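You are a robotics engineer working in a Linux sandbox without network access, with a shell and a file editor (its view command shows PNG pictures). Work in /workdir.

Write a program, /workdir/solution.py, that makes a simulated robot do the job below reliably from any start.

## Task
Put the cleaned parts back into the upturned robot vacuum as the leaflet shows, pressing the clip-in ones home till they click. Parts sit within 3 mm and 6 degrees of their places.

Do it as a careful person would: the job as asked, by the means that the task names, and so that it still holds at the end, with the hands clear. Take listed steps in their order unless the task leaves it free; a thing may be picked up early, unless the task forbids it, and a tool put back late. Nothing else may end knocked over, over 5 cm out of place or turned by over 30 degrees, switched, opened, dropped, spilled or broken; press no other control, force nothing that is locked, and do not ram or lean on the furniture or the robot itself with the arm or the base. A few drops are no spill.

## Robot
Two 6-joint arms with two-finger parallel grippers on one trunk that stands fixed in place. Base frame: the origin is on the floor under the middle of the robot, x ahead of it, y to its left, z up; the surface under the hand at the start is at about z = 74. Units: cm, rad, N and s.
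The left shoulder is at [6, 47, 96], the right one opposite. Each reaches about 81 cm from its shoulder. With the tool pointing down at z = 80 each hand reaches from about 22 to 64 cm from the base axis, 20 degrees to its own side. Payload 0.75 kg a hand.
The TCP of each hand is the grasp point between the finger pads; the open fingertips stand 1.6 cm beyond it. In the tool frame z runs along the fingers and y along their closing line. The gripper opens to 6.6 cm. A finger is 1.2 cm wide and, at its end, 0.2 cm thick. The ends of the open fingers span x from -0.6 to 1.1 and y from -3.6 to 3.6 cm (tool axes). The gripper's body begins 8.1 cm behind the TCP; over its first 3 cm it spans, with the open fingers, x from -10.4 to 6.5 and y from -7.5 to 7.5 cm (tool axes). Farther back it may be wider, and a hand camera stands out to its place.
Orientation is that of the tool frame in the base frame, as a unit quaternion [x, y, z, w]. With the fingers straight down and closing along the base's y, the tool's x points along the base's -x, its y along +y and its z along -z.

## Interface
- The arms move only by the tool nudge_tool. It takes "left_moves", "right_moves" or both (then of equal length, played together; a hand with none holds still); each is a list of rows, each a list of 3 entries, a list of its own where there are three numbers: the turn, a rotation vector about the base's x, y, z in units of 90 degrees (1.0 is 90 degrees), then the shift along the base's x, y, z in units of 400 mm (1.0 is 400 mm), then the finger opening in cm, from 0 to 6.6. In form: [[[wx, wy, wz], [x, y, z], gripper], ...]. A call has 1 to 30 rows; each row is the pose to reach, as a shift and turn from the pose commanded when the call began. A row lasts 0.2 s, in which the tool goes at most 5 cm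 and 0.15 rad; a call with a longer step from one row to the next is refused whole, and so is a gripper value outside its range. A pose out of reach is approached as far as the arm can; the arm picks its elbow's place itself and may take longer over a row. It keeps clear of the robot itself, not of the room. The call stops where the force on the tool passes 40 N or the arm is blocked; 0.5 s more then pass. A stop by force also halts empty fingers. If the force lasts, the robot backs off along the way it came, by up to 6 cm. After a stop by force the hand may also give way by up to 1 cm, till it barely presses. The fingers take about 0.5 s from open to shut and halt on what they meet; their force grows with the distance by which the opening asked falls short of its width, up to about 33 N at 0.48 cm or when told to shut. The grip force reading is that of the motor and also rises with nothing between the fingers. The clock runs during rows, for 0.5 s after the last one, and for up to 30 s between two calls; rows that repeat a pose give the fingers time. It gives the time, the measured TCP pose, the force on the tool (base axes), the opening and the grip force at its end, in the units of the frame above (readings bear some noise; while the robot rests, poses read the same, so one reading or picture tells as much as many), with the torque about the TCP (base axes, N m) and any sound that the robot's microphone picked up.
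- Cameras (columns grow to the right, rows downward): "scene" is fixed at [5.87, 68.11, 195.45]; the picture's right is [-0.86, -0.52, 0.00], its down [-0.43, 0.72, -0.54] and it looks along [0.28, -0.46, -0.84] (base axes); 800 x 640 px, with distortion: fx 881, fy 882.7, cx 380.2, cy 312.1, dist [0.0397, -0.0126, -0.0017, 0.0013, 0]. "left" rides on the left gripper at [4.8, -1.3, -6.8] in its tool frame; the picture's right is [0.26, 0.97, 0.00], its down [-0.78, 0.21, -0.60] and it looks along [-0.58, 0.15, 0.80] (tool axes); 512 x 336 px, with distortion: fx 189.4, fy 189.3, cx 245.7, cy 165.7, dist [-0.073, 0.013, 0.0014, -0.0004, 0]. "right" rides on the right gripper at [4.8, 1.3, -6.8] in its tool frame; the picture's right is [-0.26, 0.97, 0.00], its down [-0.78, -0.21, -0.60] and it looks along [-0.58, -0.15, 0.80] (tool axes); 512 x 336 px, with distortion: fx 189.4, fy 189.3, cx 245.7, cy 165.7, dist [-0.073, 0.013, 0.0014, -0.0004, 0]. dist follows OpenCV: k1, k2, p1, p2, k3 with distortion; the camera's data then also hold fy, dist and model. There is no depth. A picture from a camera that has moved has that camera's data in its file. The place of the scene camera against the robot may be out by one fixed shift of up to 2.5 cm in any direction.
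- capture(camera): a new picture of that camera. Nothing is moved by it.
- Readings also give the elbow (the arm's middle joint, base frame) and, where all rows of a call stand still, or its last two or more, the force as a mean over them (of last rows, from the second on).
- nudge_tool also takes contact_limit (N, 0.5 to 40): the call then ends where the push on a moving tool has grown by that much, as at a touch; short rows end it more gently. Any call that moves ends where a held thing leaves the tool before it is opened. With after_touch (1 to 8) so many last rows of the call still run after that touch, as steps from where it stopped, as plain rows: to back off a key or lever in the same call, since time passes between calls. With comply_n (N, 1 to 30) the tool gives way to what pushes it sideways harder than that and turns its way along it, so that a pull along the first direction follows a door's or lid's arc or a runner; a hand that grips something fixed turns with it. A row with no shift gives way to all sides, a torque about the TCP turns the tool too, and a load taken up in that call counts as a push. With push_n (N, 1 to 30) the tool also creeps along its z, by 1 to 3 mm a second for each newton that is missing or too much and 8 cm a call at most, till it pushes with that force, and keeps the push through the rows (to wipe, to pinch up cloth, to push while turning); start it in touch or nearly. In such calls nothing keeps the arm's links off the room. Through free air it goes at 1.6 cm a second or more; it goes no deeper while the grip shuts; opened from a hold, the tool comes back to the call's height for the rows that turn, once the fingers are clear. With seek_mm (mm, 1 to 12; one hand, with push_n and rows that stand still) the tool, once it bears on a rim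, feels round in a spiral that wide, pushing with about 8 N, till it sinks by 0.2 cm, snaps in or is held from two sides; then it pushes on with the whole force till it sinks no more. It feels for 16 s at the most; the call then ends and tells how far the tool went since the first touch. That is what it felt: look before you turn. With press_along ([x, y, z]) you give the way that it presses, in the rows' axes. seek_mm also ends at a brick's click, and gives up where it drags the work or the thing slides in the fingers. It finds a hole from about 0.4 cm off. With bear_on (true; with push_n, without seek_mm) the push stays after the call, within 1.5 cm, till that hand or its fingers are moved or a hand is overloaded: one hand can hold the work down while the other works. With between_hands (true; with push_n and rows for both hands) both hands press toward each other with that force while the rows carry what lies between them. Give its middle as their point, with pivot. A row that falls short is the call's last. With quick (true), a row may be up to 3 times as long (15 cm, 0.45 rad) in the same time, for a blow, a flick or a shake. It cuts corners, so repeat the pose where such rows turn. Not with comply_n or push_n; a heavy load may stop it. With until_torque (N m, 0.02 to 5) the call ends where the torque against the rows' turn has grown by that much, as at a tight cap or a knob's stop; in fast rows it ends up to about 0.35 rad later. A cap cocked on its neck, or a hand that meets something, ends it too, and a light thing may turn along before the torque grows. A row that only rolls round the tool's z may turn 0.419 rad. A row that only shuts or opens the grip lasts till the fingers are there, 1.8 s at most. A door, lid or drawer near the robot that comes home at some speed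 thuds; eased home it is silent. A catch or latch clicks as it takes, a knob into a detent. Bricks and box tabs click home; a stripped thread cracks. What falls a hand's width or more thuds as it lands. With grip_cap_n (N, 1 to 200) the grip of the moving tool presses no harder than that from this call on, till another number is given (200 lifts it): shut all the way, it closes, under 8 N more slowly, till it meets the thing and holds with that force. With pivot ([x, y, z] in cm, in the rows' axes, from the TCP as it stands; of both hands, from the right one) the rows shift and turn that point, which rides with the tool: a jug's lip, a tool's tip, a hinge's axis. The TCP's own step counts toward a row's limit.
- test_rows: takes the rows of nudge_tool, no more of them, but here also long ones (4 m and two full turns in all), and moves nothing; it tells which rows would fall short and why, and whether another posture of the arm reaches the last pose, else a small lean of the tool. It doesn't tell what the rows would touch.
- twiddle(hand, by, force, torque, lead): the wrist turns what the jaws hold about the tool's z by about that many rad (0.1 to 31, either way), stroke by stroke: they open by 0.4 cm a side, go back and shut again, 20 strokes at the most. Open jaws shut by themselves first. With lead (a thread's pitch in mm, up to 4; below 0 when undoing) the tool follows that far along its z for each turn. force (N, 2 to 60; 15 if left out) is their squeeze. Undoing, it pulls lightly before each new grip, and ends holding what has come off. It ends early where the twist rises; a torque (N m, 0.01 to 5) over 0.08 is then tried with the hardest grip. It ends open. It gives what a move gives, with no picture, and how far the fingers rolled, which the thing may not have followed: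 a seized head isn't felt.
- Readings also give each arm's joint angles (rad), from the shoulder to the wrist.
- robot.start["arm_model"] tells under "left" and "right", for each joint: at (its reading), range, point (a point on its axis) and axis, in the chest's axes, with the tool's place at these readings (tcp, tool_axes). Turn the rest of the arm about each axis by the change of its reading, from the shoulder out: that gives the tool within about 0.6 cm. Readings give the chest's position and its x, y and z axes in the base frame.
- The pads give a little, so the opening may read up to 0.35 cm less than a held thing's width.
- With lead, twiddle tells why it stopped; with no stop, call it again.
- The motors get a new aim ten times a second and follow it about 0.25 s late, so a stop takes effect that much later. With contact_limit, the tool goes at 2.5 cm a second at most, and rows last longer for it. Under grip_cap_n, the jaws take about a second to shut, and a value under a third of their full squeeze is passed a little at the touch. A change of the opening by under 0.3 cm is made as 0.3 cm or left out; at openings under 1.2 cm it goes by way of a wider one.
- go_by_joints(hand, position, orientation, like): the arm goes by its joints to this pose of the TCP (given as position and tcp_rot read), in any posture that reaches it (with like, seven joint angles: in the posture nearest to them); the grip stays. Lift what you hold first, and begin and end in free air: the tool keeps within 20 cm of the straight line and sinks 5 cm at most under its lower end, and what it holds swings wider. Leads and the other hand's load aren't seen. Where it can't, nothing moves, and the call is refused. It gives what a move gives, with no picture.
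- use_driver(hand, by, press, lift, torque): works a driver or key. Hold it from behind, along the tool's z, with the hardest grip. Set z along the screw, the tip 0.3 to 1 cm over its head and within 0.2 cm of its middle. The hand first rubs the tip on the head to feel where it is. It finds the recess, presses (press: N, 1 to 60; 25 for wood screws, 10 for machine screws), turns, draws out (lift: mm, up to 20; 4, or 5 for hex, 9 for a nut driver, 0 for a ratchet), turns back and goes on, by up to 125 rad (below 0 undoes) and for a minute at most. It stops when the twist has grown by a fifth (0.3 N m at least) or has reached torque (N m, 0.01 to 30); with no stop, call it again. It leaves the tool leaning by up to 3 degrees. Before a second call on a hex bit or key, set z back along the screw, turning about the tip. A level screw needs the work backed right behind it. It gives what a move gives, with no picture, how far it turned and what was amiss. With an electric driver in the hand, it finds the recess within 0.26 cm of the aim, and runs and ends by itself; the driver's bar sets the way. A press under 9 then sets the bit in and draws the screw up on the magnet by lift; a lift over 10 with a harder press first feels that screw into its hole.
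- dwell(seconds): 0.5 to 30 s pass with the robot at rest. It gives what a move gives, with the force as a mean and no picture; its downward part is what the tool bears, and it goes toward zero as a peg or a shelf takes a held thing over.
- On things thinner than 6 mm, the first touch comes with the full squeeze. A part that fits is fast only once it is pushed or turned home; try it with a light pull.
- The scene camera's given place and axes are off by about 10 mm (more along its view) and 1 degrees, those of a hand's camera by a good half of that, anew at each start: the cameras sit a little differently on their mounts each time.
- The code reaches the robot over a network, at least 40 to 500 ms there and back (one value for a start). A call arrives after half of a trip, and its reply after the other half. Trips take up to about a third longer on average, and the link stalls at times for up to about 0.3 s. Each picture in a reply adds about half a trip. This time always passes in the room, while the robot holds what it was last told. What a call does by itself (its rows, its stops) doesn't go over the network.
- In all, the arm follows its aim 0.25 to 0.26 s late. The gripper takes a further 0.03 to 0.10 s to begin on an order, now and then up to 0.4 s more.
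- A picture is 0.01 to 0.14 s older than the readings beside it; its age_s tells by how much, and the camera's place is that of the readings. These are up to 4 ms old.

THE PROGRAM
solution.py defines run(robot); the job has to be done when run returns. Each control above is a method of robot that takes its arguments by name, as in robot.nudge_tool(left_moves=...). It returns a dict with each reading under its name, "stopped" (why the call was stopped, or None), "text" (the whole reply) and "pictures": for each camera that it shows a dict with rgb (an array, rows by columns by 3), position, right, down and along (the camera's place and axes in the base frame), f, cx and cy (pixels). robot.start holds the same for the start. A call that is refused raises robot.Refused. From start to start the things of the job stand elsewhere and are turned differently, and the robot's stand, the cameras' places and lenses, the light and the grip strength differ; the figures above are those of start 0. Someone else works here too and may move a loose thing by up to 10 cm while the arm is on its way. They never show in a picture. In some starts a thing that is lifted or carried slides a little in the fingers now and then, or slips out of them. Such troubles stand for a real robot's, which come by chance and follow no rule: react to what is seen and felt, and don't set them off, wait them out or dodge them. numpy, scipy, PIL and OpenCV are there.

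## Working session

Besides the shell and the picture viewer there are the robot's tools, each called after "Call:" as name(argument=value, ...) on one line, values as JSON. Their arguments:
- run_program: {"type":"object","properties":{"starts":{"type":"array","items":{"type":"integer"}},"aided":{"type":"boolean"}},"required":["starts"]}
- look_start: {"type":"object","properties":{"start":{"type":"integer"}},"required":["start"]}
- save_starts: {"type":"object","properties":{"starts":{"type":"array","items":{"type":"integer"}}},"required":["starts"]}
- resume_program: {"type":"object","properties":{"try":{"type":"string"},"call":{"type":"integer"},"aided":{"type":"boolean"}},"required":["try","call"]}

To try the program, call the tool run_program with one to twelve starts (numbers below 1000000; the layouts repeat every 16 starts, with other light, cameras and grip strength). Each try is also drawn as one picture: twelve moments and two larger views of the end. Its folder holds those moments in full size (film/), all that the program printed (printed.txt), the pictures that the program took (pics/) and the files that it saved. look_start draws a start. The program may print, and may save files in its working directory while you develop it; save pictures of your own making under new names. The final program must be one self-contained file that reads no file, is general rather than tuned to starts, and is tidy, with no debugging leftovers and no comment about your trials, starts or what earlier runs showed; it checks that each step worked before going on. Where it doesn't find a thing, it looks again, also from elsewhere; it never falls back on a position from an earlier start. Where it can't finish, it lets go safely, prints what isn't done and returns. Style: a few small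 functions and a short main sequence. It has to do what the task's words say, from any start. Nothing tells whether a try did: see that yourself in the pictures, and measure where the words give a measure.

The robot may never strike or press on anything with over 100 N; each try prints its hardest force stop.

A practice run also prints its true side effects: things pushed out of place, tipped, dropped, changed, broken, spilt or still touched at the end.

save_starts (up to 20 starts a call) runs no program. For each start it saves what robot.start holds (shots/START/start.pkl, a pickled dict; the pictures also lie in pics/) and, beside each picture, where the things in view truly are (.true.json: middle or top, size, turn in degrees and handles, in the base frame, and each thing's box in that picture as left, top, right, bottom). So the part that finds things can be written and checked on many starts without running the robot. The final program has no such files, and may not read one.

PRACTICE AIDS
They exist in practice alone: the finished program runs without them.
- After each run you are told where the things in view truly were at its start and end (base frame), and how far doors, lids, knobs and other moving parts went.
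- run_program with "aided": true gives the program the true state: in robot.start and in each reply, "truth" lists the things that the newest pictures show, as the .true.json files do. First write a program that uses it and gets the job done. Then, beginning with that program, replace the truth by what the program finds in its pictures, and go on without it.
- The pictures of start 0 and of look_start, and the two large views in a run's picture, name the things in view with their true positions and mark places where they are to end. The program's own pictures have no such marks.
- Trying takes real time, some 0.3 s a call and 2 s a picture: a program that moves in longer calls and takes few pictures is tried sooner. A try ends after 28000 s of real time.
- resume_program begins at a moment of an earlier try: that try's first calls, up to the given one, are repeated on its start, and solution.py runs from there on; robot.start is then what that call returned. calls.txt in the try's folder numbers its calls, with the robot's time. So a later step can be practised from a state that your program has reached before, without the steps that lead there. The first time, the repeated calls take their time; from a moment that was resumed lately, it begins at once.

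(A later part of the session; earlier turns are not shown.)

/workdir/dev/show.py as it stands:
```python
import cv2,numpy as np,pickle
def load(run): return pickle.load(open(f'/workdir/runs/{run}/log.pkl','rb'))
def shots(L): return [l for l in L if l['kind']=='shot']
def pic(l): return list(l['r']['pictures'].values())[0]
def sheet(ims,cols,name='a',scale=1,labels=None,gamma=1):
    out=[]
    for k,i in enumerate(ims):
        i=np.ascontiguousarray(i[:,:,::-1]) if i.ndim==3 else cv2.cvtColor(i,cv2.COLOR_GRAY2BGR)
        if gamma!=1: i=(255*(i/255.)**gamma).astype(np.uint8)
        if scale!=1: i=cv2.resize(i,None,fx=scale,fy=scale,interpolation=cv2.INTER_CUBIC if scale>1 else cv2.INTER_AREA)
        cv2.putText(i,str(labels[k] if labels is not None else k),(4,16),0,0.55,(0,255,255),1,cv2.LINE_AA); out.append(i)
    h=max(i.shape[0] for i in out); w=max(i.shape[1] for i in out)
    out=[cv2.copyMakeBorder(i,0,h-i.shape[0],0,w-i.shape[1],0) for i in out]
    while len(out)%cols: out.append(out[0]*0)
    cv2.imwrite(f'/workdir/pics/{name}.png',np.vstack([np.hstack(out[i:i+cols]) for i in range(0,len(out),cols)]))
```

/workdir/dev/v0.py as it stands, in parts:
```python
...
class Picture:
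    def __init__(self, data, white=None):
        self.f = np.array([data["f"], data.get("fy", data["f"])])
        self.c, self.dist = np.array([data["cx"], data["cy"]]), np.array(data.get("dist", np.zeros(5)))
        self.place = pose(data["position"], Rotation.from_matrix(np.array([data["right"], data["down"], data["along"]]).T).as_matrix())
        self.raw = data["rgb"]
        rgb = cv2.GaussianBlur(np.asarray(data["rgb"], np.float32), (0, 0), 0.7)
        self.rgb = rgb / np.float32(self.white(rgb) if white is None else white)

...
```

```bash
cd /workdir/dev && cat fitfing2.py fitfing3.py fitarm.py | cut -c1-260; python3 -c "
import pickle; print(pickle.load(open('fing.pkl','rb'))[0]); print(pickle.load(open('vac.pkl','rb'))[0])" | sed 's/np.float64//g' | sed -E 's/([0-9]\.[0-9]{3})[0-9]+/\1/g'
```

```text
from ba import *
from fitfing import fingers as _f
from scipy.spatial import ConvexHull
from scipy.optimize import least_squares
P=dict(x0=0.0,x1=1.05,t=0.1,xa=-0.7,xb=2.0,ya=0.0,xd=1.8,yd=1.,gap=0.,dz=0.,dx=0.,g5=0,g3=0,g2=0,g0=0)
def fingers(P,w):
    s=Shape(0.2); h=w/2+P['gap']+{7:0,5:P['g5'],3:P['g3'],2:P['g2'],0:P['g0']}[int(round(w-0.05))]
    for k in (-1,1):
        m=np.array([1,k,1.]); o=k*np.array([P['dx'],0,P['dz']])
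        a,b,c,d=(np.array(v)*m+o for v in [(P['x0'],h,1.6),(P['x1'],h,1.6),(P['x0'],h+P['t'],1.6),(P['x1'],h+P['t'],1.6)])
        A,B,C,D=(np.array(v)*m+o for v in [(P['xa'],h+P['ya'],-2.4),(P['xb'],h+P['ya'],-2.4),(-0.5,h+P['yd'],-.9),(P['xd'],h+P['yd'],-.9)])
        inner=-k*Y; outer=unit(np.cross(d-c,D-c)); outer*=np.sign(outer[1]*k)
        near=unit(np.cross(B-b,D-b)); near*=np.sign(near[0]); far=unit(np.cross(A-a,C-a)); far*=-np.sign(far[0])
        for u,v,n1,n2 in [(a,b,inner,Z),(a,A,inner,far),(d,D,outer,near)]:
            s.line(u,v,n1,n2,0,ROUND,BLACK)
        s.line(b,B,inner,near,0,SOLID,BLACK)
        s.line(c,C,outer,far,0,ROUND,BLACK)
        e=ConvexHull([a,b,c,d,a+(A-a)*1.8,b+(B-b)*1.8,c+(C-c)*1.8,d+(D-d)*1.8]).equations
        s.lumps.append(np.c_[e[:,:3],-e[:,3]-0.06])
    return s
if __name__=='__main__':
    ims=[]
    for run in ['005_start1','005_start6']:
        F=[l for l in frames(run) if l['tag']=='fingers']
        if run=='005_start1':
            for l in F[5:9]+F[0:4]:
                ims.append(l['pic'].raw[70:230,130:370])
    sheet(ims,4,scale=1.8,gamma=0.45)
    l=frames('005_start6')[55]
    sheet([l['pic'].raw[70:336,130:400]],1,'b',scale=4.5,gamma=0.4)
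from fitfing2 import *
V=[]
for s in range(16):
    d=pickle.load(open(f'../shots/{s}/start.pkl','rb'))
    for c in ('left','right'):
        p=Picture(d['pictures'][c]); T0=inv(p.place)@reading(d,c)
        V.append(dict(pic=p,T0=T0,w=6.6,g=(s,c)))
for run in ['005_start1','005_start6']:
    for l in frames(run):
        if l['tag']=='fingers': V.append(dict(pic=l['pic'],T0=inv(l['mount']),w=l['w'],g=(int(run[9:]),l['side'])))
P.update(x0=-0.05,x1=0.95,t=0.19,xa=-1.4,xb=1.75,ya=0.35,xd=1.45,yd=1.2,gap=0.0)
G={}
for v in V[:32]:
    S=fingers(P,6.6); best=[]
    for o in [(x,y,0) for x in (-.6,0,.6) for y in (-.6,0,.6)]:
        T,q,f=refine(v['pic'],S,v['T0'],loose(0.5,0.6),(),(14,10,6,3),v['T0']@pose(o)); best.append((q,T))
    G[v['g']]=untwist(inv(v['T0'])@max(best,key=lambda b:b[0])[1])
P.update(x0=-0.05,x1=0.95,t=0.19,xa=-1.4,xb=1.75,ya=0.35,xd=1.45,yd=1.2,gap=0.0); keys=[k for k in P if k not in ('g5','g3','g2','g0','dz','dx')]; gk=list(G); P0=dict(P)
for it,reach in enumerate([8,8,8,6,6,4,4,3,3,2]):
    n=len(keys)+6*len(gk); A=np.zeros((n,n)); b=np.zeros(n); rs=[]
    for i,k in enumerate(keys): A[i,i]+=1/0.3**2; b[i]-=(P[k]-P0[k])/0.3**2
    for j,g in enumerate(gk):
        sl=slice(len(keys)+6*j,len(keys)+6*j+6); A[sl,sl]+=loose(0.5,0.6); b[sl]-=loose(0.5,0.6)@G[g]
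    cache={}
    for v in V:
        v['q']=0
        if v['w']<1: continue
        if v['w'] not in cache:
            v0.COUNTS={'i':0}; S=[fingers(P,v['w'])]
            for k in keys: v0.COUNTS['i']=0; S.append(fingers(dict(P,**{k:P[k]+0.001}),v['w']))
            v0.COUNTS=None; cache[v['w']]=S
        S=cache[v['w']]; T=v['T0']@twist(G[v['g']])
        f=probe(v['pic'],S[0],T,(),reach); where,w=choose(f,np.zeros(len(f['px'])),0.4*reach+0.2); f['weight']=w; v['f']=f
        px=lambda s:(v['pic'].project(apply(T,s.rows[f['keep'],:3]))*f['normal']).sum(1)
        J=np.zeros((len(w),n)); J[:,:len(keys)]=np.stack([(px(s)-px(S[0]))/0.001 for s in S[1:]],1)
        j=len(keys)+6*gk.index(v['g']); J[:,j:j+6]=f['J']
        A+=(J.T*w)@J/0.25; b+=(J.T*w)@where/0.25; rs.append(np.sqrt((w*where**2).sum()/w.sum())); v['q']=w.sum()/f['share'].sum()
    x=np.linalg.solve(A,b)
    for i,k in enumerate(keys): P[k]+=x[i]
    for j,g in enumerate(gk): G[g]=G[g]+x[len(keys)+6*j:][:6]
sd=np.sqrt(np.diag(np.linalg.inv(A)))
print(np.mean(rs),' '.join('%s=%.3f(%.3f)'%(k,P[k],s) for k,s in zip(keys,sd)))
a=np.array(list(G.values()))*[1,1,1,57,57,57]; print(a[::2].mean(0),a[1::2].mean(0),a.std(0)); print(np.array([v['q'] for v in V]).round(2))
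sheet([draw(v['pic'],v['f'],s=2)[140:440,250:750] for v in V[32:36]],3)
pickle.dump((P,G),open('fing.pkl','wb'))
exec(open('base0.py').read())
from v0 import *
from scipy.optimize import least_squares
np.set_printoptions(precision=2,suppress=True,linewidth=200)
P,V=pickle.load(open('vac.pkl','rb'))
groups={}
for v in V: groups.setdefault((v['run'],v['side']),[]).append(v)
def grav(side,q):
    a1=q[1]+BEND; a2=q[1]+q[2]; p,R=fk(side,q); th=q[0]*(1 if side=='right' else -1); rad=np.array([np.cos(th),np.sin(th),0])
    hand=R@np.array([-1.5,0,7.])
    t5=hand@rad; t3=t5+45*np.sin(a2); t1=t3+60*np.sin(a1)
    s=1 if side=='right' else -1
    F=Rz(th)@Ry(a2); ax4=F[:,2]*s; ax5=(F@Rz(s*q[3]))[:,1]
    tq=np.cross(hand,[0,0,-1.])
    return np.array([0,t1/100,t3/50,tq@ax4/7,tq@ax5/7,0])
for key,vs in groups.items():
    if len(vs)<5: continue
    side=key[1]
    for model in ('off','off+tool','off+tool+grav'):
        def res(x):
            W=vs[0]['W']@twist(np.r_[x[6:9],0,0,x[9]]); out=[]
            for v in vs:
                q=ik(side,v['tool'][:3,3],v['tool'][:3,:3],61) 
                if q is None: q=joints(v['read'],side)
                p,R=fk(side,q+x[:6]+x[16:22]*grav(side,q)); E=pose(p,R)@twist(x[10:16])
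                M=W@inv(v['T'])@inv(v['mount'])
                out.append(np.r_[(M[:3,3]-E[:3,3])/0.1,Rotation.from_matrix(M[:3,:3]@E[:3,:3].T).as_rotvec(degrees=True)/0.3])
            pr=np.r_[x[:6]/0.05,x[6:9]/[.05,.05,.5],x[9]/0.01,x[10:16]/(np.array([.3,.3,.3,.02,.02,.02]) if 'tool' in model else 1e-5),x[16:]/(0.03 if 'grav' in model else 1e-5)]
            return np.r_[np.ravel(out),pr]
        r=least_squares(res,np.zeros(22)); e=r.fun[:-22].reshape(-1,6)*[.1,.1,.1,.3,.3,.3]
        print(key,model,'rms',np.sqrt((e**2).mean(0)),'off',np.degrees(r.x[:6]),'z %.2f'%r.x[8],'tool',r.x[10:13],np.degrees(r.x[13:16]),np.degrees(r.x[17:21]))
{'x0': (0.036), 'x1': (1.017), 't': (0.192), 'xa': (-1.372), 'xb': (1.817), 'ya': (0.377), 'xd': (1.520), 'yd': (1.263), 'gap': (0.005), 'dz': 0.0, 'dx': 0.0, 'g5': 0, 'g3': 0, 'g2': 0, 'g0': 0}
{'R': 15.2, 'cx': (6.125), 'c0': (6.380), 'c1': (12.211), 'rx': (7.126), 'r0': (-2.640), 'r1': (0.337), 'r2': (0.626), 'r3': (3.615), 'w0': (9.606), 'w1': (13.039), 'wa': (-3.534), 'wb': (4.502), 'g0': (7.647), 'g1': (8.390), 'ga': (-0.729), 'gb': (1.698), 'bx': (3.711), 'b0': (-9.043), 'b1': (-5.006), 'ky': (-12.428), 'kr': (1.665), 'p0': (2.926), 'p1': (4.300), 'pa': (-13.218), 'pb': (-11.231), 's0': (11.628), 's1': (13.212), 'sa': (-6.406), 'sb': (-5.426), 'l0': (7.221), 'l1': (10.072), 'la': (6.213), 'lb': (10.055), 'px': (9.047), 'py': (-9.714), 'pr': (0.262), 'ph': (0.881), 'hs': (0.051)}
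```

```bash
mkdir -p /workdir/src && cd /workdir/src && cat > a_geometry.py <<'E'
"""Put the cleaned parts back into the upturned robot vacuum, in the leaflet's order.

Lengths are in cm and poses are 4 x 4 matrices. Everything is found by fitting edge models to the pictures.
"""
import cv2
import numpy as np
from scipy.optimize import least_squares
from scipy.spatial import ConvexHull

X, Y, Z = np.eye(3)


class Trouble(Exception):
    """A step did not work out."""


# ---------------------------------------------------------------- poses

def unit(v):
    return v / (np.linalg.norm(v, axis=-1, keepdims=True) + 1e-12)


def pose(at=(0, 0, 0), turn=np.eye(3)):
    T = np.eye(4)
    T[:3, :3], T[:3, 3] = turn, at
    return T


def twist(x):
    return pose(x[:3], cv2.Rodrigues(np.array(x[3:], float))[0])


def untwist(T):
    R = T[:3, :3]
    sine = np.array([R[2, 1] - R[1, 2], R[0, 2] - R[2, 0], R[1, 0] - R[0, 1]]) / 2
    angle = np.arctan2(np.linalg.norm(sine), (np.trace(R) - 1) / 2)
    return np.r_[T[:3, 3], unit(sine) * angle if angle < 3 else cv2.Rodrigues(R.copy())[0][:, 0]]


def spin(axis, degrees):
    return twist(np.r_[0, 0, 0, np.radians(degrees) * np.asarray(axis)])


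def inv(T):
    return pose(-T[:3, :3].T @ T[:3, 3], T[:3, :3].T)


def apply(T, points):
    return np.asarray(points) @ T[:3, :3].T + T[:3, 3]


def apart(A, B):
    """Distance and angle (degrees) between two poses."""
    x = untwist(inv(A) @ B)
    return np.linalg.norm(x[:3]), np.degrees(np.linalg.norm(x[3:]))


def heading(T):
    return np.degrees(np.arctan2(T[1, 0], T[0, 0]))


def loose(shift, turn):
    """Information matrix of a pose that may be off by so many cm and degrees."""
    return np.diag(1 / np.r_[np.broadcast_to(shift, 3), np.radians(np.broadcast_to(turn, 3))] ** 2)


def both(half, middle=0.0):
    return middle - half, middle + half


def lattice(xs, ys, zs):
    return np.stack(np.meshgrid(xs, ys, zs, indexing="ij"), -1).reshape(-1, 3).astype(float)


def steps(half, step):
    return np.arange(-half, half + step / 2, step)
E
cat > b_vision.py <<'E'


# ---------------------------------------------------------------- edge models

SOLID, ROUND, MARK = range(3)   # a corner of a body, a mere outline, a line drawn on a face
DARK, HOLLOW, LIGHT, BLUE, RED, GREEN, YELLOW, STEEL, TEAL, ORANGE, WHITE, BLACK, ANY = range(13)
# Least and most brightness against the table; red and blue less green, over the sum; play of these two.
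TONES = np.array([
    (0.00, 0.45, 0.00, 0.02, 0.10), (0.00, 0.60, 0.00, 0.02, 0.10), (0.15, 1.20, -0.01, 0.03, 0.08),
    (0.08, 0.80, -0.17, 0.27, 0.14), (0.08, 0.80, 0.48, 0.00, 0.16), (0.08, 0.80, -0.25, -0.30, 0.13),
    (0.15, 1.10, 0.08, -0.33, 0.10), (0.08, 0.90, -0.12, 0.07, 0.06), (0.08, 0.80, -0.30, -0.03, 0.10),
    (0.15, 1.00, 0.33, -0.16, 0.12), (0.40, 1.60, 0.00, 0.00, 0.08), (0.00, 0.25, 0.00, 0.00, 0.15),
    (0.00, 9.00, 0.00, 0.00, 9.00)])


class Shape:
    """Points along a body's edges, and the convex lumps (sets of planes) that it is made of."""

    def __init__(self, step=0.25):
        self.step, self.rows, self.lumps = step, np.zeros((0, 16)), []

    def add(self, points, along, n1, n2, radius, kind, tone, gap):
        """A row holds a point, the edge's direction, its two faces' normals, its rounding, kind, tone and spacing."""
        columns = [np.broadcast_to(c, points.shape) for c in (points, along, n1, n2)]
        self.rows = np.vstack([self.rows, np.hstack(columns + [np.tile([radius, kind, tone, gap], (len(points), 1))])])
        return self

    def count(self, length, least):
        return max(least, round(length / self.step))

    def line(self, a, b, n1, n2, radius, kind, tone):
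        a, b = np.array(a, float), np.array(b, float)
        length = np.linalg.norm(b - a)
        trim = min(0.12, length / 4)
        n = self.count(length - 2 * trim, 1)
        s = trim + (length - 2 * trim) * (np.arange(n)[:, None] + 0.5) / n
        return self.add(a + unit(b - a) * s, unit(b - a), n1, n2, radius, kind, tone, length / n)

    def ring(self, frame, size, z, radius, kind, tone, face=1):
        n = self.count(2 * np.pi * size, 12)
        a = 2 * np.pi * np.arange(n)[:, None] / n
        u, v, w = frame[:3, :3].T
        out = np.cos(a) * u + np.sin(a) * v
        return self.add(frame[:3, 3] + out * (size - radius) + w * (z - face * radius), np.cross(w, out),
                        face * w, out, radius, kind, tone, 2 * np.pi * size / n)

    def patch(self, x, y, z, tone, frame=pose()):
        for k, (u, v) in enumerate(((x, y), (y, x))):
            for side in (0, 1):
                a = np.full((2, 3), float(z))
                a[:, k], a[:, 1 - k] = u, v[side]
                self.line(*apply(frame, a), frame[:3, 2], frame[:3, 1 - k] * (2 * side - 1), 0, MARK, tone)
        return self

    def box(self, x, y, z, radius, tone):
        core = np.array([x, y, z], float) + [radius, -radius]
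        for k, si, sj in np.ndindex(3, 2, 2):
            i, j, a = (k + 1) % 3, (k + 2) % 3, np.zeros((2, 3))
            a[:, k], a[:, i], a[:, j] = core[k], core[i, si], core[j, sj]
            self.line(*a, np.eye(3)[i] * (2 * si - 1), np.eye(3)[j] * (2 * sj - 1), radius, SOLID, tone)
        return self.block(x, y, z, 0.03 + 0.3 * radius)

    def drum(self, frame, size, z, radius, tone, rims=(0, 1)):
        u, v, w = frame[:3, :3].T
        for end in rims:
            self.ring(frame, size, z[end], radius, SOLID, tone, 2 * end - 1)
        for n1, n2 in ((u, v), (v, -u), (-u, -v), (-v, u)):
            self.line(frame[:3, 3] + w * (z[0] + radius), frame[:3, 3] + w * (z[1] - radius), n1, n2, size, ROUND, tone)
        a = np.arange(12)[:, None] * np.pi / 6
        normals = np.r_[np.cos(a) * u + np.sin(a) * v, [-w, w]]
        far = np.r_[[0.965 * size] * 12, -z[0], z[1]] - 0.03 - 0.3 * radius
        self.lumps.append(np.c_[normals, far + normals @ frame[:3, 3]])
        return self

    def block(self, x, y, z, shrink=0.0):
        ends = np.array([x, y, z], float)
        self.lumps.append(np.c_[np.r_[-np.eye(3), np.eye(3)], np.r_[-ends[:, 0], ends[:, 1]] - shrink])
        return self

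    def hull(self, points, shrink=0.0):
        planes = np.unique(ConvexHull(points).equations.round(5), axis=0)
        self.lumps.append(np.c_[planes[:, :3], -planes[:, 3] - shrink])
        return self

    def hides(self, eye, points, margin=0.0):
        hidden, rays = np.zeros(len(points), bool), points - eye
        for planes in self.lumps:
            room = (planes[:, 3] + margin - planes[:, :3] @ eye)[:, None]
            rate = planes[:, :3] @ rays.T
            t = room / np.where(np.abs(rate) < 1e-9, 1e-9, rate)
            hidden |= np.where(rate < 0, t, 0).max(0) < np.where(rate >= 0, t, 1).min(0)
        return hidden

    def room(self, points):
        """About how far the points lie outside the body."""
        return np.min([(points @ planes[:, :3].T - planes[:, 3]).max(-1) for planes in self.lumps], axis=0)

    def outline(self, T, others=()):
        """Rows seen by a camera that has the body at T; for every row its point, outward way and whether it is outline."""
        p, along, n1, n2 = self.rows[:, :12].reshape(-1, 4, 3).transpose(1, 0, 2)
        radius, kind = self.rows[:, 12], self.rows[:, 13]
        eye = inv(T)[:3, 3]
        view = unit(p - eye)
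        f1, f2 = (n1 * view).sum(1) < 0, (n2 * view).sum(1) < 0
        out = np.cross(along, p - eye)
        grown = radius / np.sqrt(np.clip(1 - radius ** 2 / ((out ** 2).sum(1) + 1e-9), 0.3, 1))
        out = unit(out) * np.where((out * np.where((kind == MARK)[:, None], n2, n1 + n2)).sum(1) < 0, -1, 1)[:, None]
        rim = (f1 != f2) & (kind != MARK)
        at = p + np.where(rim[:, None], out * grown[:, None], unit(n1 + n2) * radius[:, None])
        seen = np.where(kind == MARK, (n1 * view).sum(1) < -0.15, rim | (f1 & f2 & (kind == SOLID)))
        seen = np.flatnonzero(seen & (apply(T, at)[:, 2] > 1.5))
        seen = seen[~self.hides(eye, at[seen])]
        for other, place, margin in others:
            to = inv(place)
            seen = seen[~other.hides(to[:3, 3], apply(to @ T, at[seen]), margin)]
        return seen, at, out, rim | (kind == MARK)


def likeness(rgb, tone):
    least, most, red, blue, play = tone
    total = rgb.sum(-1) + 0.05
    off = np.maximum(np.maximum(least - total / 3, total / 3 - most), 0) / 0.1
    hue = ((rgb[..., 0] - rgb[..., 1]) / total - red) ** 2 + ((rgb[..., 2] - rgb[..., 1]) / total - blue) ** 2
    return np.exp(-0.5 * (off ** 2 + hue / play ** 2))


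def table_white(rgb):
    """The colour of the table, taken as the bright end of the picture's greys."""
    px = np.float32(rgb[::3, ::3].reshape(-1, 3))
    px = px[np.ptp(px, axis=1) < 0.22 * px.max(1)]
    level = px.mean(1)
    low, high = np.percentile(level, [80, 97])
    return np.median(px[(level >= low) & (level <= high)], axis=0)


class Picture:
    """A picture in units of the table's white, with the camera's place and the things that block its view."""

    def __init__(self, data, white, place=None):
        self.f, self.c = np.array([data["f"], data.get("fy", data["f"])]), np.array([data["cx"], data["cy"]])
        self.dist, self.place, self.blocks, self.maps = np.array(data.get("dist", np.zeros(5))), place, [], {}
        if place is None:
            u, _, v = np.linalg.svd(np.array([data["right"], data["down"], data["along"]]).T)
            self.place = pose(data["position"], u @ v)
        self.rgb = cv2.GaussianBlur(np.float32(data["rgb"]), (0, 0), 0.7) / np.float32(white)

    def project(self, points):
        xy = points[..., :2] / np.maximum(points[..., 2:], 0.3)
        x, y = xy[..., 0], xy[..., 1]
        r2 = np.minimum(x * x + y * y, 3.5)
        k1, k2, p1, p2, k3 = self.dist
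        xy = xy * (1 + r2 * (k1 + r2 * (k2 + r2 * k3)))[..., None]
        xy += np.stack([2 * p1 * x * y + p2 * (r2 + 2 * x * x), p1 * (r2 + 2 * y * y) + 2 * p2 * x * y], -1)
        return xy * self.f + self.c

    def inside(self, px, border=3):
        return np.all((px > border) & (px < np.array(self.rgb.shape[1::-1]) - 1 - border), axis=-1)

    def sample(self, px):
        return cv2.remap(self.rgb, np.float32(px), None, cv2.INTER_LINEAR, borderMode=cv2.BORDER_REPLICATE)

    def seen_from_camera(self, place, others):
        to = inv(self.place)
        return to @ place, [(shape, to @ T, margin) for shape, T, margin in [*self.blocks, *others]]

    def probe(self, shape, T, others, reach):
        """Look for each edge point along its normal: places (pixels), their scores, and how the pose moves them."""
        seen, at, out, rim = shape.outline(T, others)
        px = self.project(apply(T, at[seen]))
        seen, px = seen[self.inside(px)], px[self.inside(px)]
        if len(seen) < 6:
            return None
        at, out, rim, rows = at[seen], out[seen], rim[seen], shape.rows[seen]
        along = self.project(apply(T, at + 0.01 * rows[:, 3:6])) - px
        share = np.minimum(1, np.linalg.norm(along, axis=1) * 25 * rows[:, 15]) * np.where(rim, 1, 0.3)
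        along = unit(along)
        normal = along[:, ::-1] * [1, -1]
        normal *= np.sign(((self.project(apply(T, at + 0.01 * out)) - px) * normal).sum(1))[:, None]
        offsets = np.arange(-reach - 2, reach + 3)
        grid = px[:, None] + offsets[:, None] * normal[:, None]
        rgb = sum(self.sample(grid + k * along[:, None]) for k in (-1.3, 0, 1.3)) / 3
        jump = np.linalg.norm(rgb[:, 2:] - rgb[:, :-2], axis=2)
        a, b, c = jump[:, :-2], jump[:, 1:-1], jump[:, 2:]
        where = offsets[2:-2] + np.clip(0.5 * (a - c) / np.minimum(a - 2 * b + c, -1e-6), -0.5, 0.5)
        inner, outer = rgb[:, :-4], rgb[:, 4:]
        contrast = b / (0.1 + (inner + outer).mean(2) / 2)
        score = (b >= a) * (b > c) * contrast ** 2 / (contrast ** 2 + 0.15 ** 2) * self.inside(grid[:, 2:-2], 1)
        tone = TONES[rows[:, 14].astype(int)].T[:, :, None]
        own, beyond = likeness(inner, tone), likeness(outer, tone)
        darker = np.where(inner.sum(2) < outer.sum(2), 1, 0.15)
        grey = np.isin(rows[:, 14], (DARK, HOLLOW, BLACK))[:, None]
        score *= own * np.where(rim[:, None], np.where(grey, darker, 1 - 0.6 * beyond), 0.8 * beyond)
        slope = np.stack([((self.project(apply(T, at + 0.001 * e)) - px) * normal).sum(1) for e in np.eye(3)], 1) * 1000
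        return dict(J=np.c_[slope, np.cross(at, slope)], where=where, score=score, share=share, seen=seen, px=px, normal=normal)

    def fit(self, shape, expected, info, others=(), reaches=(10, 5, 3, 2), start=None):
        """Pull a shape onto the picture's edges, held by the prior (expected, info)."""
        T0, others = self.seen_from_camera(expected, others)
        T = T0 if start is None else inv(self.place) @ start
        for reach in reaches:
            found = self.probe(shape, T, others, reach)
            if found is None:
                return Fit(expected, 0.0, 0.0, np.zeros((6, 6)))
            J, x, off = found["J"], np.zeros(6), untwist(inv(T0) @ T)
            for width in np.array([0.6, 0.45, 0.35, 0.3]) * reach + 0.2:
                where, weight = nearest_edges(found, J @ x, width)
                H = 2 * (J.T * weight) @ J
                x = np.linalg.solve(H + info, 2 * (J.T * weight) @ where - info @ off)
            T = T @ twist(x)
        amount = found["share"].sum()
        return Fit(self.place @ T, nearest_edges(found, J @ x, 1.0)[1].sum() / amount, amount, H)

    def edge_maps(self, spread):
        """For eight directions, how near each pixel is to an edge that runs that way."""
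        if spread not in self.maps:
            gx, gy = (cv2.Sobel(self.rgb, cv2.CV_32F, i, 1 - i, scale=0.25) for i in (1, 0))
            level = 0.1 + cv2.blur(self.rgb, (5, 5)).mean(2)
            slopes = [np.linalg.norm(gx * np.cos(a) + gy * np.sin(a), axis=2) / level for a in np.arange(8) * np.pi / 8]
            edges = [np.float32(np.maximum(slopes[k] - 2 * slopes[k - 4], 0)) ** 2 for k in range(8)]
            edges = [cv2.dilate(e / (e + 0.12 ** 2), np.ones((spread, spread))) for e in edges]
            self.maps[spread] = np.array([cv2.GaussianBlur(e, (0, 0), spread / 2.5) for e in edges])
        return self.maps[spread]

    def sweep(self, shape, place, shifts, spread, others=()):
        """How well the shape's outline meets edges at each of these shifts (in its own axes)."""
        T, others = self.seen_from_camera(place, others)
        seen, at, _, rim = shape.outline(T, others)
        seen = seen[rim[seen] & self.inside(self.project(apply(T, at[seen])))]
        seen = seen[::max(1, len(seen) // 120)]
        if len(seen) < 6:
            return np.zeros(len(shifts))
        points, maps = apply(T, at[seen]), self.edge_maps(spread)
        way = self.project(apply(T, at[seen] + 0.01 * shape.rows[seen, 3:6])) - self.project(points)
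        bins = np.round(np.arctan2(way[:, 0], -way[:, 1]) * 8 / np.pi).astype(int) % 8
        px = np.round(self.project(points + (shifts @ T[:3, :3].T)[:, None])).astype(int)
        return maps[bins, px[..., 1].clip(0, maps.shape[1] - 1), px[..., 0].clip(0, maps.shape[2] - 1)].mean(1)

    def search(self, shape, place, info, span, turns, others=(), tries=3):
        """Fit a shape that may lie up to span cm, and any of these turns, from the given place."""
        pixel = np.linalg.norm(place[:3, 3] - self.place[:3, 3]) / self.f[0]
        grid = steps(span, max(span / 14, 2.5 * pixel))
        shifts, starts = lattice(grid, grid, [0]), []
        for turn in turns:
            score = self.sweep(shape, place @ spin(Z, turn), shifts, 5, others)
            starts.append((score.max(), place @ spin(Z, turn) @ pose(shifts[score.argmax()])))
        starts = [T for _, T in sorted(starts, key=lambda s: -s[0])[:tries]]
        return max((self.fit(shape, T, info, others, (8, 5, 3, 2)) for T in starts), key=lambda fit: fit.quality)


class Fit:
    """A pose, the share of the visible edges that agree with it, their amount, and the information they give."""

    def __init__(self, place, quality, amount, info):
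        self.place, self.quality, self.amount, self.info = place, quality, amount, info


def nearest_edges(found, guess, width):
    weight = found["score"] * np.exp(-0.5 * ((found["where"] - guess[:, None]) / width) ** 2)
    best = weight.argmax(1)[:, None]
    return np.take_along_axis(found["where"], best, 1)[:, 0], np.take_along_axis(weight, best, 1)[:, 0] * found["share"]
E
cat > c_robot_model.py <<'E'


# ---------------------------------------------------------------- the robot's build

SHOULDER = {"left": np.array([6.0, 47.0, 96.0]), "right": np.array([6.0, -47.0, 96.0])}
MIRROR = {"left": -1, "right": 1}
UPPER_ARM, FOREARM, HAND, BEND = 30.58, 30.0, 19.97, 0.196
TIP = 1.6                       # the fingertips stand this far beyond the TCP
WIDE = 6.6
DOWN = pose(turn=np.diag([-1.0, 1.0, -1.0]))


def about(axis, angle):
    """Rotation matrices about y (1) or z (2) for an array of angles."""
    R, i, j = np.zeros(np.shape(angle) + (3, 3)), (axis + 1) % 3, (axis + 2) % 3
    R[..., axis, axis], R[..., i, i], R[..., j, j] = 1, np.cos(angle), np.cos(angle)
    R[..., j, i], R[..., i, j] = np.sin(angle), -np.sin(angle)
    return R


def links(side, q):
    """Elbow, wrist and tool pose for joint angles (one set or many)."""
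    s, (waist, shoulder, elbow, roll, wrist, turn) = MIRROR[side], np.moveaxis(q, -1, 0)
    base = about(2, s * waist)
    forearm = base @ about(1, shoulder + elbow)
    knee = SHOULDER[side] + UPPER_ARM * (base @ about(1, shoulder + BEND))[..., 2]
    centre = knee + FOREARM * forearm[..., 2]
    T = np.zeros(np.shape(waist) + (4, 4))
    T[..., :3, :3] = forearm @ about(2, s * roll) @ about(1, wrist) @ about(2, s * turn)
    T[..., :3, 3], T[..., 3, 3] = centre + HAND * T[..., :3, 2], 1
    return knee, centre, T


def forward(side, q):
    return links(side, q)[2]


def inverse(side, T):
    """Joint angles for tool poses (one or many), elbow up and wrist bent down."""
    w = T[..., :3, 3] - HAND * T[..., :3, 2] - SHOULDER[side]
    far = np.clip(np.linalg.norm(w, axis=-1), 5, UPPER_ARM + FOREARM)
    waist, slope = np.arctan2(w[..., 1], w[..., 0]), np.arctan2(np.hypot(w[..., 0], w[..., 1]), w[..., 2])
    upper = slope - np.arccos(np.clip((UPPER_ARM ** 2 + far ** 2 - FOREARM ** 2) / (2 * UPPER_ARM * far), -1, 1))
    lower = slope + np.arccos(np.clip((FOREARM ** 2 + far ** 2 - UPPER_ARM ** 2) / (2 * FOREARM * far), -1, 1))
    M, s = np.swapaxes(about(2, waist) @ about(1, lower), -1, -2) @ T[..., :3, :3], MIRROR[side]
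    return np.stack([s * waist, upper - BEND, lower - upper + BEND, s * np.arctan2(M[..., 1, 2], M[..., 0, 2]),
                     np.arccos(np.clip(M[..., 2, 2], -1, 1)), s * np.arctan2(M[..., 2, 1], -M[..., 2, 0])], -1)


def jacobian(side, q):
    """Shift and turn of the tool, in the base's axes, for each radian of each joint."""
    here, moved = forward(side, q), forward(side, q + 1e-5 * np.eye(6))
    return np.array([np.r_[(T - here)[:3, 3], untwist(T @ inv(here))[3:]] for T in moved]).T * 1e5


def nominal_mount(side):
    s = MIRROR[side]
    u, _, v = np.linalg.svd(np.array([[-0.26 * s, 0.97, 0], [-0.78, -0.21 * s, -0.6], [-0.58, -0.15 * s, 0.8]]).T)
    return pose([4.8, 1.3 * s, -6.8], u @ v)


def finger_edges(opening):
    """The edges of the fingertips, by which a hand camera learns where it sits."""
    shape, h = Shape(0.2), opening / 2
    for k in (-1, 1):
        a, b, c, d = np.array([(-0.21, h, TIP), (0.77, h, TIP), (-0.21, h + 0.19, TIP), (0.77, h + 0.19, TIP)]) * [1, k, 1]
        A, B, C, D = np.array([(-1.62, h + 0.38, -2.4), (1.57, h + 0.38, -2.4),
                               (-0.75, h + 1.26, -0.9), (1.27, h + 1.26, -0.9)]) * [1, k, 1]
        outer, near, far = unit(np.cross([d - c, B - b, A - a], [D - c, D - b, C - a]))
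        inner, outer, near, far = -k * Y, outer * np.sign(outer[1] * k), near * np.sign(near[0]), -far * np.sign(far[0])
        for u, v, n1, n2, kind in [(a, b, inner, Z, ROUND), (a, A, inner, far, ROUND), (d, D, outer, near, ROUND),
                                   (b, B, inner, near, SOLID), (c, C, outer, far, ROUND)]:
            shape.line(u, v, n1, n2, 0, kind, BLACK)
        tip = np.array([a, b, c, d])
        shape.hull(np.r_[tip, tip + 1.8 * (np.array([A, B, C, D]) - tip)], 0.06)
    return shape


def finger_lumps(opening):
    """What the fingers hide from the hand camera."""
    shape = Shape()
    blade = [(-0.25, 0, TIP), (0.77, 0, TIP), (-0.25, 0.2, TIP), (0.77, 0.2, TIP),
             (-2.9, 0.4, -6), (2.2, 0.6, -6), (1.75, 2.2, -3), (-1.95, 2.2, -3), (-1.65, 0.35, -2.4)]
    root = [(1.75, 0.4, -1.9), (1.75, 2.2, -1.9), (2.35, 0.4, -3.5), (2.95, 2.3, -3.5), (2.35, 0.4, -7),
            (2.95, 2.3, -7), (-2.25, 0.4, -7), (-2.25, 2.3, -7), (-2.25, 2.2, -2)]
    for k in (-1, 1):
        for points in (blade, root):
            shape.hull((np.array(points) + [0, opening / 2, 0]) * [1, k, 1])
    return shape
E
cd ../dev && cat > lib.py <<'E'
"""dev: load the source modules into one namespace, plus log helpers"""
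import glob,pickle,sys,os,time
for _f in sorted(glob.glob('/workdir/src/[a-y]_*.py')): exec(compile(open(_f).read(),_f,'exec'))
from show import *
from scipy.spatial.transform import Rotation
np.set_printoptions(precision=3,suppress=True,linewidth=200)
def reading_(r,side): return pose(r[side+'_position'],Rotation.from_quat(r[side+'_tcp_rot']).as_matrix())
def drawfit(p,shape,place,img=None,s=1,others=(),gamma=0.65):
    if img is None: img=cv2.resize((255*np.clip(p.rgb*0.75,0,1)**gamma).astype(np.uint8),None,fx=s,fy=s,interpolation=cv2.INTER_CUBIC)
    T,o=p.seen_from_camera(place,others); f=p.probe(shape,T,o,2)
    if f is None: return img
    w=nearest_edges(f,np.zeros(len(f['px'])),1.0)[1]
    for x,w,sh in zip(f['px'],w,f['share']):
        q=((x+0.5)*s-0.5).round().astype(int); cv2.circle(img,(int(q[0]),int(q[1])),0 if s<2.5 else 1,(0,255,0) if w>0.25*sh else (255,0,0),-1)
    return img
def cropfit(p,shape,place,size=250,others=(),half=None):
    T=inv(p.place)@place; px=p.project(apply(T,shape.rows[:,:3])); px=px[p.inside(px,-30)]
    if len(px)==0: return np.zeros((size,size,3),np.uint8)
    c=(px.min(0)+px.max(0))/2; h=half or np.ptp(px,axis=0).max()*0.6+5; s=size/(2*h)
    M=np.array([[s,0,size/2-s*c[0]],[0,s,size/2-s*c[1]]]); img=cv2.warpAffine((255*np.clip(p.rgb*0.75,0,1)**0.65).astype(np.uint8),M,(size,size),flags=cv2.INTER_CUBIC)
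    T,o=p.seen_from_camera(place,others); f=p.probe(shape,T,o,2)
    if f is None: return img
    w=nearest_edges(f,np.zeros(len(f['px'])),1.0)[1]
    for x,w,sh in zip(f['px'],w,f['share']):
        q=(M@np.r_[x,1]).round().astype(int); cv2.circle(img,(int(q[0]),int(q[1])),1,(0,255,0) if w>0.25*sh else (255,0,0),-1)
    return img
E
python3 -c "
from lib import *
FP,FG=pickle.load(open('fing.pkl','rb'))
res=[]
for s in range(16):
    d=pickle.load(open(f'../shots/{s}/start.pkl','rb'))
    for c in ('left','right'):
        tool=reading_(d,c); q=inverse(c,tool); assert apart(forward(c,q),tool)[0]<1e-6
        p=Picture(d['pictures'][c],table_white(d['pictures'][c]['rgb'])); m=inv(tool)@p.place
        if s==0: print(apart(m,nominal_mount(c)),q,d[c+'_joint angles'])
        t0=time.time(); p.place=nominal_mount(c); S=finger_edges(6.6)
        sh=lattice(steps(1.6,0.2),steps(1.4,0.2),steps(2.1,0.3)); sc=p.sweep(S,pose(),sh,7)-0.004*((sh/[.5,.4,.75])**2).sum(1)
        fits=[]
        for k in range(4):
            o=sh[sc.argmax()]; sc[np.linalg.norm(sh-o,axis=1)<0.5]=0
            fits.append(p.fit(S,pose(),loose([.6,.6,.8],0.5),(),(8,5,3,2),pose(o)))
        f=max(fits,key=lambda f:f.quality); x=untwist(f.place); res.append(x)
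        print(s,c,x[:3],np.degrees(x[3:]).round(2),np.array([f.quality for f in fits]).round(2),'%.2fs'%(time.time()-t0),np.sqrt(np.diag(np.linalg.inv(f.info+loose([.6,.6,.8],0.5))))[:3])
print(np.mean(res,0),np.std(res,0))
"
```

```text
(np.float64(0.09507595439525275), np.float64(0.22778096479434415)) [ 0.711  0.139  1.43  -0.     1.594  0.709] [0.71, 0.138, 0.0, 1.431, 0.0, 1.593, 0.707]
0 left [ 0.562 -0.06  -0.578] [ 0.3   0.12 -0.09] [0.84 0.84 0.73 0.73] 0.11s [0.007 0.009 0.02 ]
(np.float64(0.09550012241878453), np.float64(0.13231186178159574)) [0.924 0.374 1.162 0.    1.628 0.918] [0.925, 0.374, 0.0, 1.162, 0.0, 1.628, 0.918]
0 right [ 0.147 -0.2    0.334] [ 0.02 -0.14 -0.19] [0.85 0.71 0.85 0.71] 0.07s [0.009 0.009 0.024]
1 left [-0.148 -0.131  0.499] [ 0.32  0.12 -0.22] [0.81 0.81 0.81 0.74] 0.07s [0.01  0.01  0.026]
1 right [ 0.6    0.304 -0.204] [-0.6  -0.21  0.48] [0.87 0.87 0.87 0.71] 0.07s [0.007 0.009 0.02 ]
2 left [0.769 0.204 0.024] [ 0.43 -0.33 -0.44] [0.88 0.88 0.88 0.78] 0.07s [0.007 0.008 0.022]
2 right [ 0.702  0.429 -1.134] [-0.1  -0.05  0.54] [0.87 0.87 0.87 0.72] 0.07s [0.006 0.009 0.017]
3 left [ 0.155  0.228 -0.714] [ 0.47 -0.04 -0.15] [0.85 0.85 0.76 0.63] 0.07s [0.008 0.009 0.021]
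3 right [-0.17  -0.575  1.409] [-0.22 -0.43  0.37] [0.84 0.75 0.84 0.75] 0.07s [0.011 0.01  0.032]
4 left [ 0.112  0.362 -0.263] [ 0.18  0.18 -0.25] [0.75 0.86 0.75 0.86] 0.07s [0.009 0.009 0.023]
4 right [0.598 0.302 0.362] [-0.13  0.5  -0.7 ] [0.87 0.77 0.87 0.77] 0.08s [0.007 0.009 0.022]
5 left [ 1.235 -0.059 -0.644] [-0.12 -0.07 -0.29] [0.87 0.87 0.73 0.87] 0.07s [0.006 0.008 0.018]
5 right [ 0.719  0.366 -1.161] [-0.15 -0.04 -0.  ] [0.86 0.86 0.53 0.72] 0.08s [0.006 0.009 0.017]
6 left [-0.898 -0.204  1.024] [ 0.55 -0.29  0.16] [0.9  0.77 0.9  0.77] 0.08s [0.011 0.011 0.028]
6 right [-0.411  0.359 -0.043] [-0.1  -0.16 -0.22] [0.86 0.86 0.86 0.71] 0.08s [0.009 0.011 0.022]
7 left [-0.291 -0.458 -0.109] [ 0.41 -0.24  0.03] [0.89 0.89 0.75 0.89] 0.07s [0.008 0.01  0.022]
7 right [-0.199  0.571 -0.029] [ 0.12  0.18 -0.21] [0.79 0.79 0.79 0.66] 0.07s [0.008 0.011 0.023]
8 left [ 1.26  -0.93  -0.957] [ 0.12 -0.42 -0.39] [0.9  0.9  0.56 0.34] 0.07s [0.005 0.008 0.015]
8 right [ 0.562 -0.011  0.051] [-0.72 -0.69  0.65] [0.88 0.89 0.89 0.74] 0.07s [0.007 0.009 0.022]
9 left [-0.063 -1.092 -0.071] [0.11 0.04 0.04] [0.81 0.81 0.72 0.81] 0.07s [0.008 0.011 0.021]
9 right [ 0.169 -0.598  0.835] [ 0.26 -0.18 -0.08] [0.83 0.75 0.83 0.75] 0.07s [0.01  0.009 0.028]
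10 left [ 0.577 -0.643 -0.336] [-0.21 -0.15  0.32] [0.88 0.88 0.88 0.74] 0.07s [0.006 0.009 0.02 ]
10 right [ 1.038 -0.181 -0.775] [-0.17 -0.22  0.08] [0.82 0.82 0.71 0.62] 0.07s [0.007 0.008 0.019]
11 left [ 0.611 -0.411 -0.494] [0.5  0.71 0.18] [0.89 0.89 0.76 0.64] 0.07s [0.007 0.009 0.019]
11 right [ 0.403 -0.048  0.629] [-0.33  0.5   0.07] [0.85 0.85 0.85 0.68] 0.07s [0.009 0.009 0.025]
12 left [ 0.265 -0.012 -0.041] [ 0.25 -0.24  0.19] [0.88 0.78 0.88 0.78] 0.07s [0.008 0.009 0.022]
12 right [ 0.711  0.28  -1.072] [ 0.19 -0.2  -0.07] [0.85 0.85 0.72 0.72] 0.07s [0.006 0.009 0.018]
13 left [ 0.147 -0.045  0.08 ] [ 0.08 -0.07 -0.38] [0.89 0.78 0.89 0.78] 0.07s [0.008 0.01  0.022]
13 right [ 0.541  0.825 -1.657] [-0.29 -0.29  0.23] [0.77 0.77 0.35 0.35] 0.07s [0.006 0.01  0.015]
14 left [ 1.012 -0.408 -1.189] [ 0.67 -0.13  0.04] [0.83 0.83 0.83 0.43] 0.07s [0.006 0.009 0.017]
14 right [-0.224 -0.226  1.28 ] [-0.15 -0.29 -0.41] [0.8 0.8 0.8 0.7] 0.07s [0.011 0.01  0.03 ]
15 left [ 0.213 -0.036 -0.218] [ 0.39  0.02 -0.18] [0.8  0.69 0.79 0.66] 0.07s [0.008 0.01  0.024]
15 right [-0.258 -0.08   0.603] [-0.27 -0.06 -0.13] [0.85 0.85 0.74 0.69] 0.07s [0.01  0.01  0.026]
[ 0.326 -0.068 -0.142  0.001 -0.001 -0.001] [0.497 0.422 0.734 0.006 0.005 0.005]
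```

```bash
cd /workdir/src && cat > d_deck.py <<'E'


# ---------------------------------------------------------------- the vacuum and its parts

TABLE, DECK_HEIGHT = 74.0, 7.0


def deck_shape():
    """The upturned vacuum. Its frame lies on the deck, with y toward the dust cassette's bay."""
    s = Shape(0.4)
    for half, y in ((6.11, both(2.91, 9.28)), (7.11, both(1.49, -1.15)), (7.11, both(1.49, 2.11)), (3.71, both(2.01, -7.01))):
        s.patch(both(half), y, 0, HOLLOW)
    s.ring(pose((0, -12.4, 0)), 1.66, 0, 0, MARK, HOLLOW).ring(pose(), 15.15, 0, 0, MARK, LIGHT)
    s.patch((7.2, 10.05), (6.2, 10.03), 0, WHITE)
    for k in (-1, 1):
        s.patch(both(1.71, 11.3 * k), both(4.01, 0.48), 0, HOLLOW).patch(both(0.37, 8 * k), both(1.21, 0.48), 0, HOLLOW)
        s.patch(both(0.79, 12.39 * k), both(0.49, -5.9), 0.05, HOLLOW).patch(both(0.685, 3.6 * k), both(0.99, -12.2), 0.05, ANY)
        s.drum(pose((9.02 * k, -9.69, 0)), 0.27, (0, 0.88), 0.1, ANY, rims=(1,))
    return s


DECK = deck_shape()
E
cat > f_calibrate.py <<'E'


# ---------------------------------------------------------------- calibration

MOUNT_PLAY = loose((0.6, 0.6, 0.8), 0.5)
JOINT_PLAY = np.radians([1.2, 0.7, 0.7, 2.5, 1.2, 2.5])


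def fit_mount(side, shots):
    """Where a hand camera sits on its gripper, from pictures of the fingers: the pose and its information."""
    shifts = lattice(steps(2.0, 0.2), steps(1.6, 0.2), steps(2.4, 0.3))
    shots = [(picture, finger_edges(opening)) for picture, opening in shots]
    for picture, _ in shots:
        picture.place, picture.blocks = nominal_mount(side), []
    score = np.mean([picture.sweep(shape, pose(), shifts, 7) for picture, shape in shots], axis=0)
    score -= 0.003 * (shifts ** 2 @ np.diag(MOUNT_PLAY)[:3])
    best = []
    for _ in range(5):
        start = shifts[score.argmax()]
        score[np.linalg.norm(shifts - start, axis=1) < 0.5] = 0
        best.append([picture.fit(shape, pose(), MOUNT_PLAY, (), (8, 5, 3, 2), pose(start)) for picture, shape in shots])
    fits = max(best, key=lambda fits: sum(fit.quality for fit in fits))
    if np.mean([fit.quality for fit in fits]) < 0.45:
        raise Trouble(f"the {side} camera does not show its fingers")
    info = sum(fit.info for fit in fits) + MOUNT_PLAY
    off = np.linalg.solve(info, sum((fit.info + MOUNT_PLAY) @ untwist(fit.place) for fit in fits))
    return inv(twist(off)) @ nominal_mount(side), info


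def whitener(info, shift, turn):
    """A matrix that scales a pose's error to its standard deviations, with a floor under them."""
    return np.linalg.cholesky(np.linalg.inv(np.linalg.inv(info + loose(30, 60)) + np.linalg.inv(loose(shift, turn)))).T


def fit_arms(mounts, views, deck):
    """The joints' zero errors, the cameras' mounts and the deck's place that explain all views of the deck.

    A view is (side, joint readings, the deck as the camera has it, that fit's information)."""
    sides = list(mounts)
    scales = [whitener(info, 0.03, 0.08) for *_, info in views]
    holds = [whitener(mounts[side][1], 0.04, 0.15) for side in sides]

    def unpack(x):
        arms = {side: (x[4 + 12 * k:][:6], inv(twist(x[10 + 12 * k:][:6])) @ mounts[side][0]) for k, side in enumerate(sides)}
        return arms, deck @ twist(np.r_[x[:3], 0, 0, x[3]])

    def errors(x):
        arms, place = unpack(x)
        seen = [scale @ untwist(inv(T) @ inv(forward(side, q + arms[side][0]) @ arms[side][1]) @ place)
                for (side, q, T, _), scale in zip(views, scales)]
        seen = [e / (1 + (e @ e) / 40) ** 0.4 for e in seen]
        held = [np.r_[x[4 + 12 * k:][:6] / JOINT_PLAY, hold @ x[10 + 12 * k:][:6]] for k, hold in enumerate(holds)]
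        return np.concatenate(seen + held + [x[:4] / [5, 5, 0.15, 0.2]])

    found = least_squares(errors, np.zeros(4 + 12 * len(sides)), x_scale="jac")
    return *unpack(found.x), np.linalg.norm(found.fun[:6 * len(views)].reshape(-1, 6), axis=1)
E
cd ../dev && cat > calib_logs.py <<'E'
from lib import *
OUT=[]
for run in ['004_start8','005_start1','005_start6']:
    L=load(run); F=[]; last=None
    for l in L:
        if l['kind']=='move': last=l['r']
        else: F.append(dict(l,read=last))
    st=pickle.load(open(f'../shots/{run[9:]}/start.pkl','rb'))
    sides=sorted(set(l['side'] for l in F)); W={s:np.percentile([table_white(pic(l)['rgb']) for l in F if l['side']==s],65,axis=0) for s in sides}
    for l in F: l['pic']=Picture(pic(l),W[l['side']]); l['q']=inverse(l['side'],reading_(l['read'],l['side'])); l['w']=l['read'][l['side']+'_gripper_width']
    mounts={s:fit_mount(s,[(Picture(st['pictures'][s],W[s]),6.6)]+[(l['pic'],l['w']) for l in F if l['side']==s and l['tag']=='fingers' and 1<l['w']<6]) for s in sides}
    t=F[0]['read']['truth'][0]; D=pose(t['centre'][:2]+[81.0])@spin(Z,t['yaw']); views=[]; t0=time.time()
    for l in F:
        tool=forward(l['side'],l['q']); l['pic'].place=tool@mounts[l['side']][0]; l['pic'].blocks=[(finger_lumps(l['w']),tool,0.1)]
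        if l['tag']=='vac':
            f=l['pic'].search(DECK,D,loose(2,5),3.5,[-4,0,4]); f=l['pic'].fit(DECK,f.place,loose(2,5),(),(6,4,3,2))
            if f.quality>0.4: views.append((l['side'],l['q'],inv(l['pic'].place)@f.place,f.info))
            print('%.2f'%f.quality,end=' ')
    t1=time.time(); arms,deck,res=fit_arms(mounts,views,D); print('\n',run,'time',t1-t0,time.time()-t1,res.round(1),'deck',untwist(inv(D)@deck))
    for s in sides:
        x=untwist(mounts[s][0]@inv(arms[s][1])); print(s,np.degrees(arms[s][0]),'mount change',x[:3],np.degrees(x[3:]))
    free={s:(m,loose(0.5,1)) for s,(m,_) in mounts.items()}; a2,d2,res=fit_arms(free,views,D); print('free',res.round(1),untwist(inv(D)@d2))
    for s in sides:
        x=untwist(mounts[s][0]@inv(a2[s][1])); print(s,np.degrees(a2[s][0]),'mount change',x[:3],np.degrees(x[3:]))
    for l in F:
        tool=forward(l['side'],l['q']+arms[l['side']][0]); l['pic'].place=tool@arms[l['side']][1]; l['pic'].blocks=[(finger_lumps(l['w']),tool,0.1)]; l['pic'].maps={}
        OUT.append(dict(run=run,tag=l['tag'],side=l['side'],raw=pic(l),white=W[l['side']],place=l['pic'].place,tool=tool,w=l['w'],truth=l['r'].get('truth',[]),deck=deck))
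pickle.dump(OUT,open('frames.pkl','wb'))
E
python3 calib_logs.py
```

```text
0.74 0.72 0.79 0.76 0.78 0.75 0.82 0.75 0.71 0.78 
 004_start8 time 1.1222460269927979 0.15515780448913574 [1.1 1.7 2.1 1.3 1.9 1.3 2.  1.9 2.  1.3] deck [ 0.533 -0.521 -0.065  0.     0.    -0.012]
left [-0.053 -0.12  -0.175  2.299  0.152 -1.088] mount change [-0.062 -0.013 -0.013] [-0.218 -0.215 -0.072]
free [1.2 1.7 2.1 1.3 1.8 1.3 1.9 1.9 2.1 1.3] [ 0.535 -0.519 -0.081  0.     0.    -0.012]
left [-0.052 -0.115 -0.177  2.298  0.148 -0.989] mount change [-0.065 -0.015 -0.026] [-0.223 -0.215 -0.162]
0.70 0.74 0.68 0.72 0.71 0.72 0.70 0.78 0.71 0.77 0.74 0.69 0.77 
 005_start1 time 1.5529234409332275 0.3413865566253662 [1.6 1.5 2.1 1.  1.3 1.4 1.8 1.1 1.  1.2 1.  1.1 0.9] deck [-0.083  0.21  -0.037  0.     0.    -0.001]
left [-0.031 -0.074  0.266 -0.272 -0.596  0.89 ] mount change [-0.028 -0.016 -0.006] [0.203 0.463 0.054]
right [-1.125  0.197 -0.521  2.801  0.568  1.336] mount change [-0.058 -0.034  0.002] [-0.629  0.055 -0.137]
free [1.7 1.5 2.2 1.  1.2 1.4 1.7 1.  0.9 1.1 0.9 0.6 0.6] [-0.07   0.224 -0.033  0.     0.    -0.002]
left [-0.038  0.058  0.151 -0.278 -0.613  0.797] mount change [-0.065 -0.017  0.066] [0.223 0.541 0.13 ]
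right [-1.146  0.217 -0.531  2.804  0.563  1.261] mount change [-0.064 -0.038  0.018] [-0.65   0.062 -0.206]
0.67 0.69 0.63 0.63 0.68 0.68 0.72 0.76 0.65 0.73 0.73 0.73 0.69 0.65 0.68 0.78 0.73 0.75 0.76 0.71 0.79 0.76 
 005_start6 time 2.567375659942627 0.6092615127563477 [2.5 1.5 1.4 1.4 1.7 0.8 1.1 1.6 1.6 1.4 1.4 2.1 1.7 1.9 1.1 1.5 1.6 1.5 1.2 1.7 1.  1. ] deck [ 0.165  0.266 -0.046  0.     0.     0.006]
left [-0.37  -0.115  0.115  1.401 -1.231 -0.301] mount change [-0.047  0.001 -0.006] [0.222 0.241 0.058]
right [ 0.708  0.241 -0.17  -2.498 -0.605  4.375] mount change [-0.041 -0.02  -0.   ] [-0.199  0.098 -0.077]
free [2.5 1.5 1.5 1.4 1.6 0.7 1.1 1.5 1.6 1.5 1.4 2.  1.6 2.  1.2 1.5 1.6 1.4 1.1 1.7 1.1 1. ] [ 0.164  0.266 -0.047  0.     0.     0.006]
left [-0.371 -0.115  0.116  1.402 -1.231 -0.209] mount change [-0.051  0.002 -0.007] [ 0.228  0.25  -0.034]
right [ 0.709  0.25  -0.171 -2.498 -0.61   3.828] mount change [-0.045 -0.022  0.005] [-0.206  0.103 -0.626]
```

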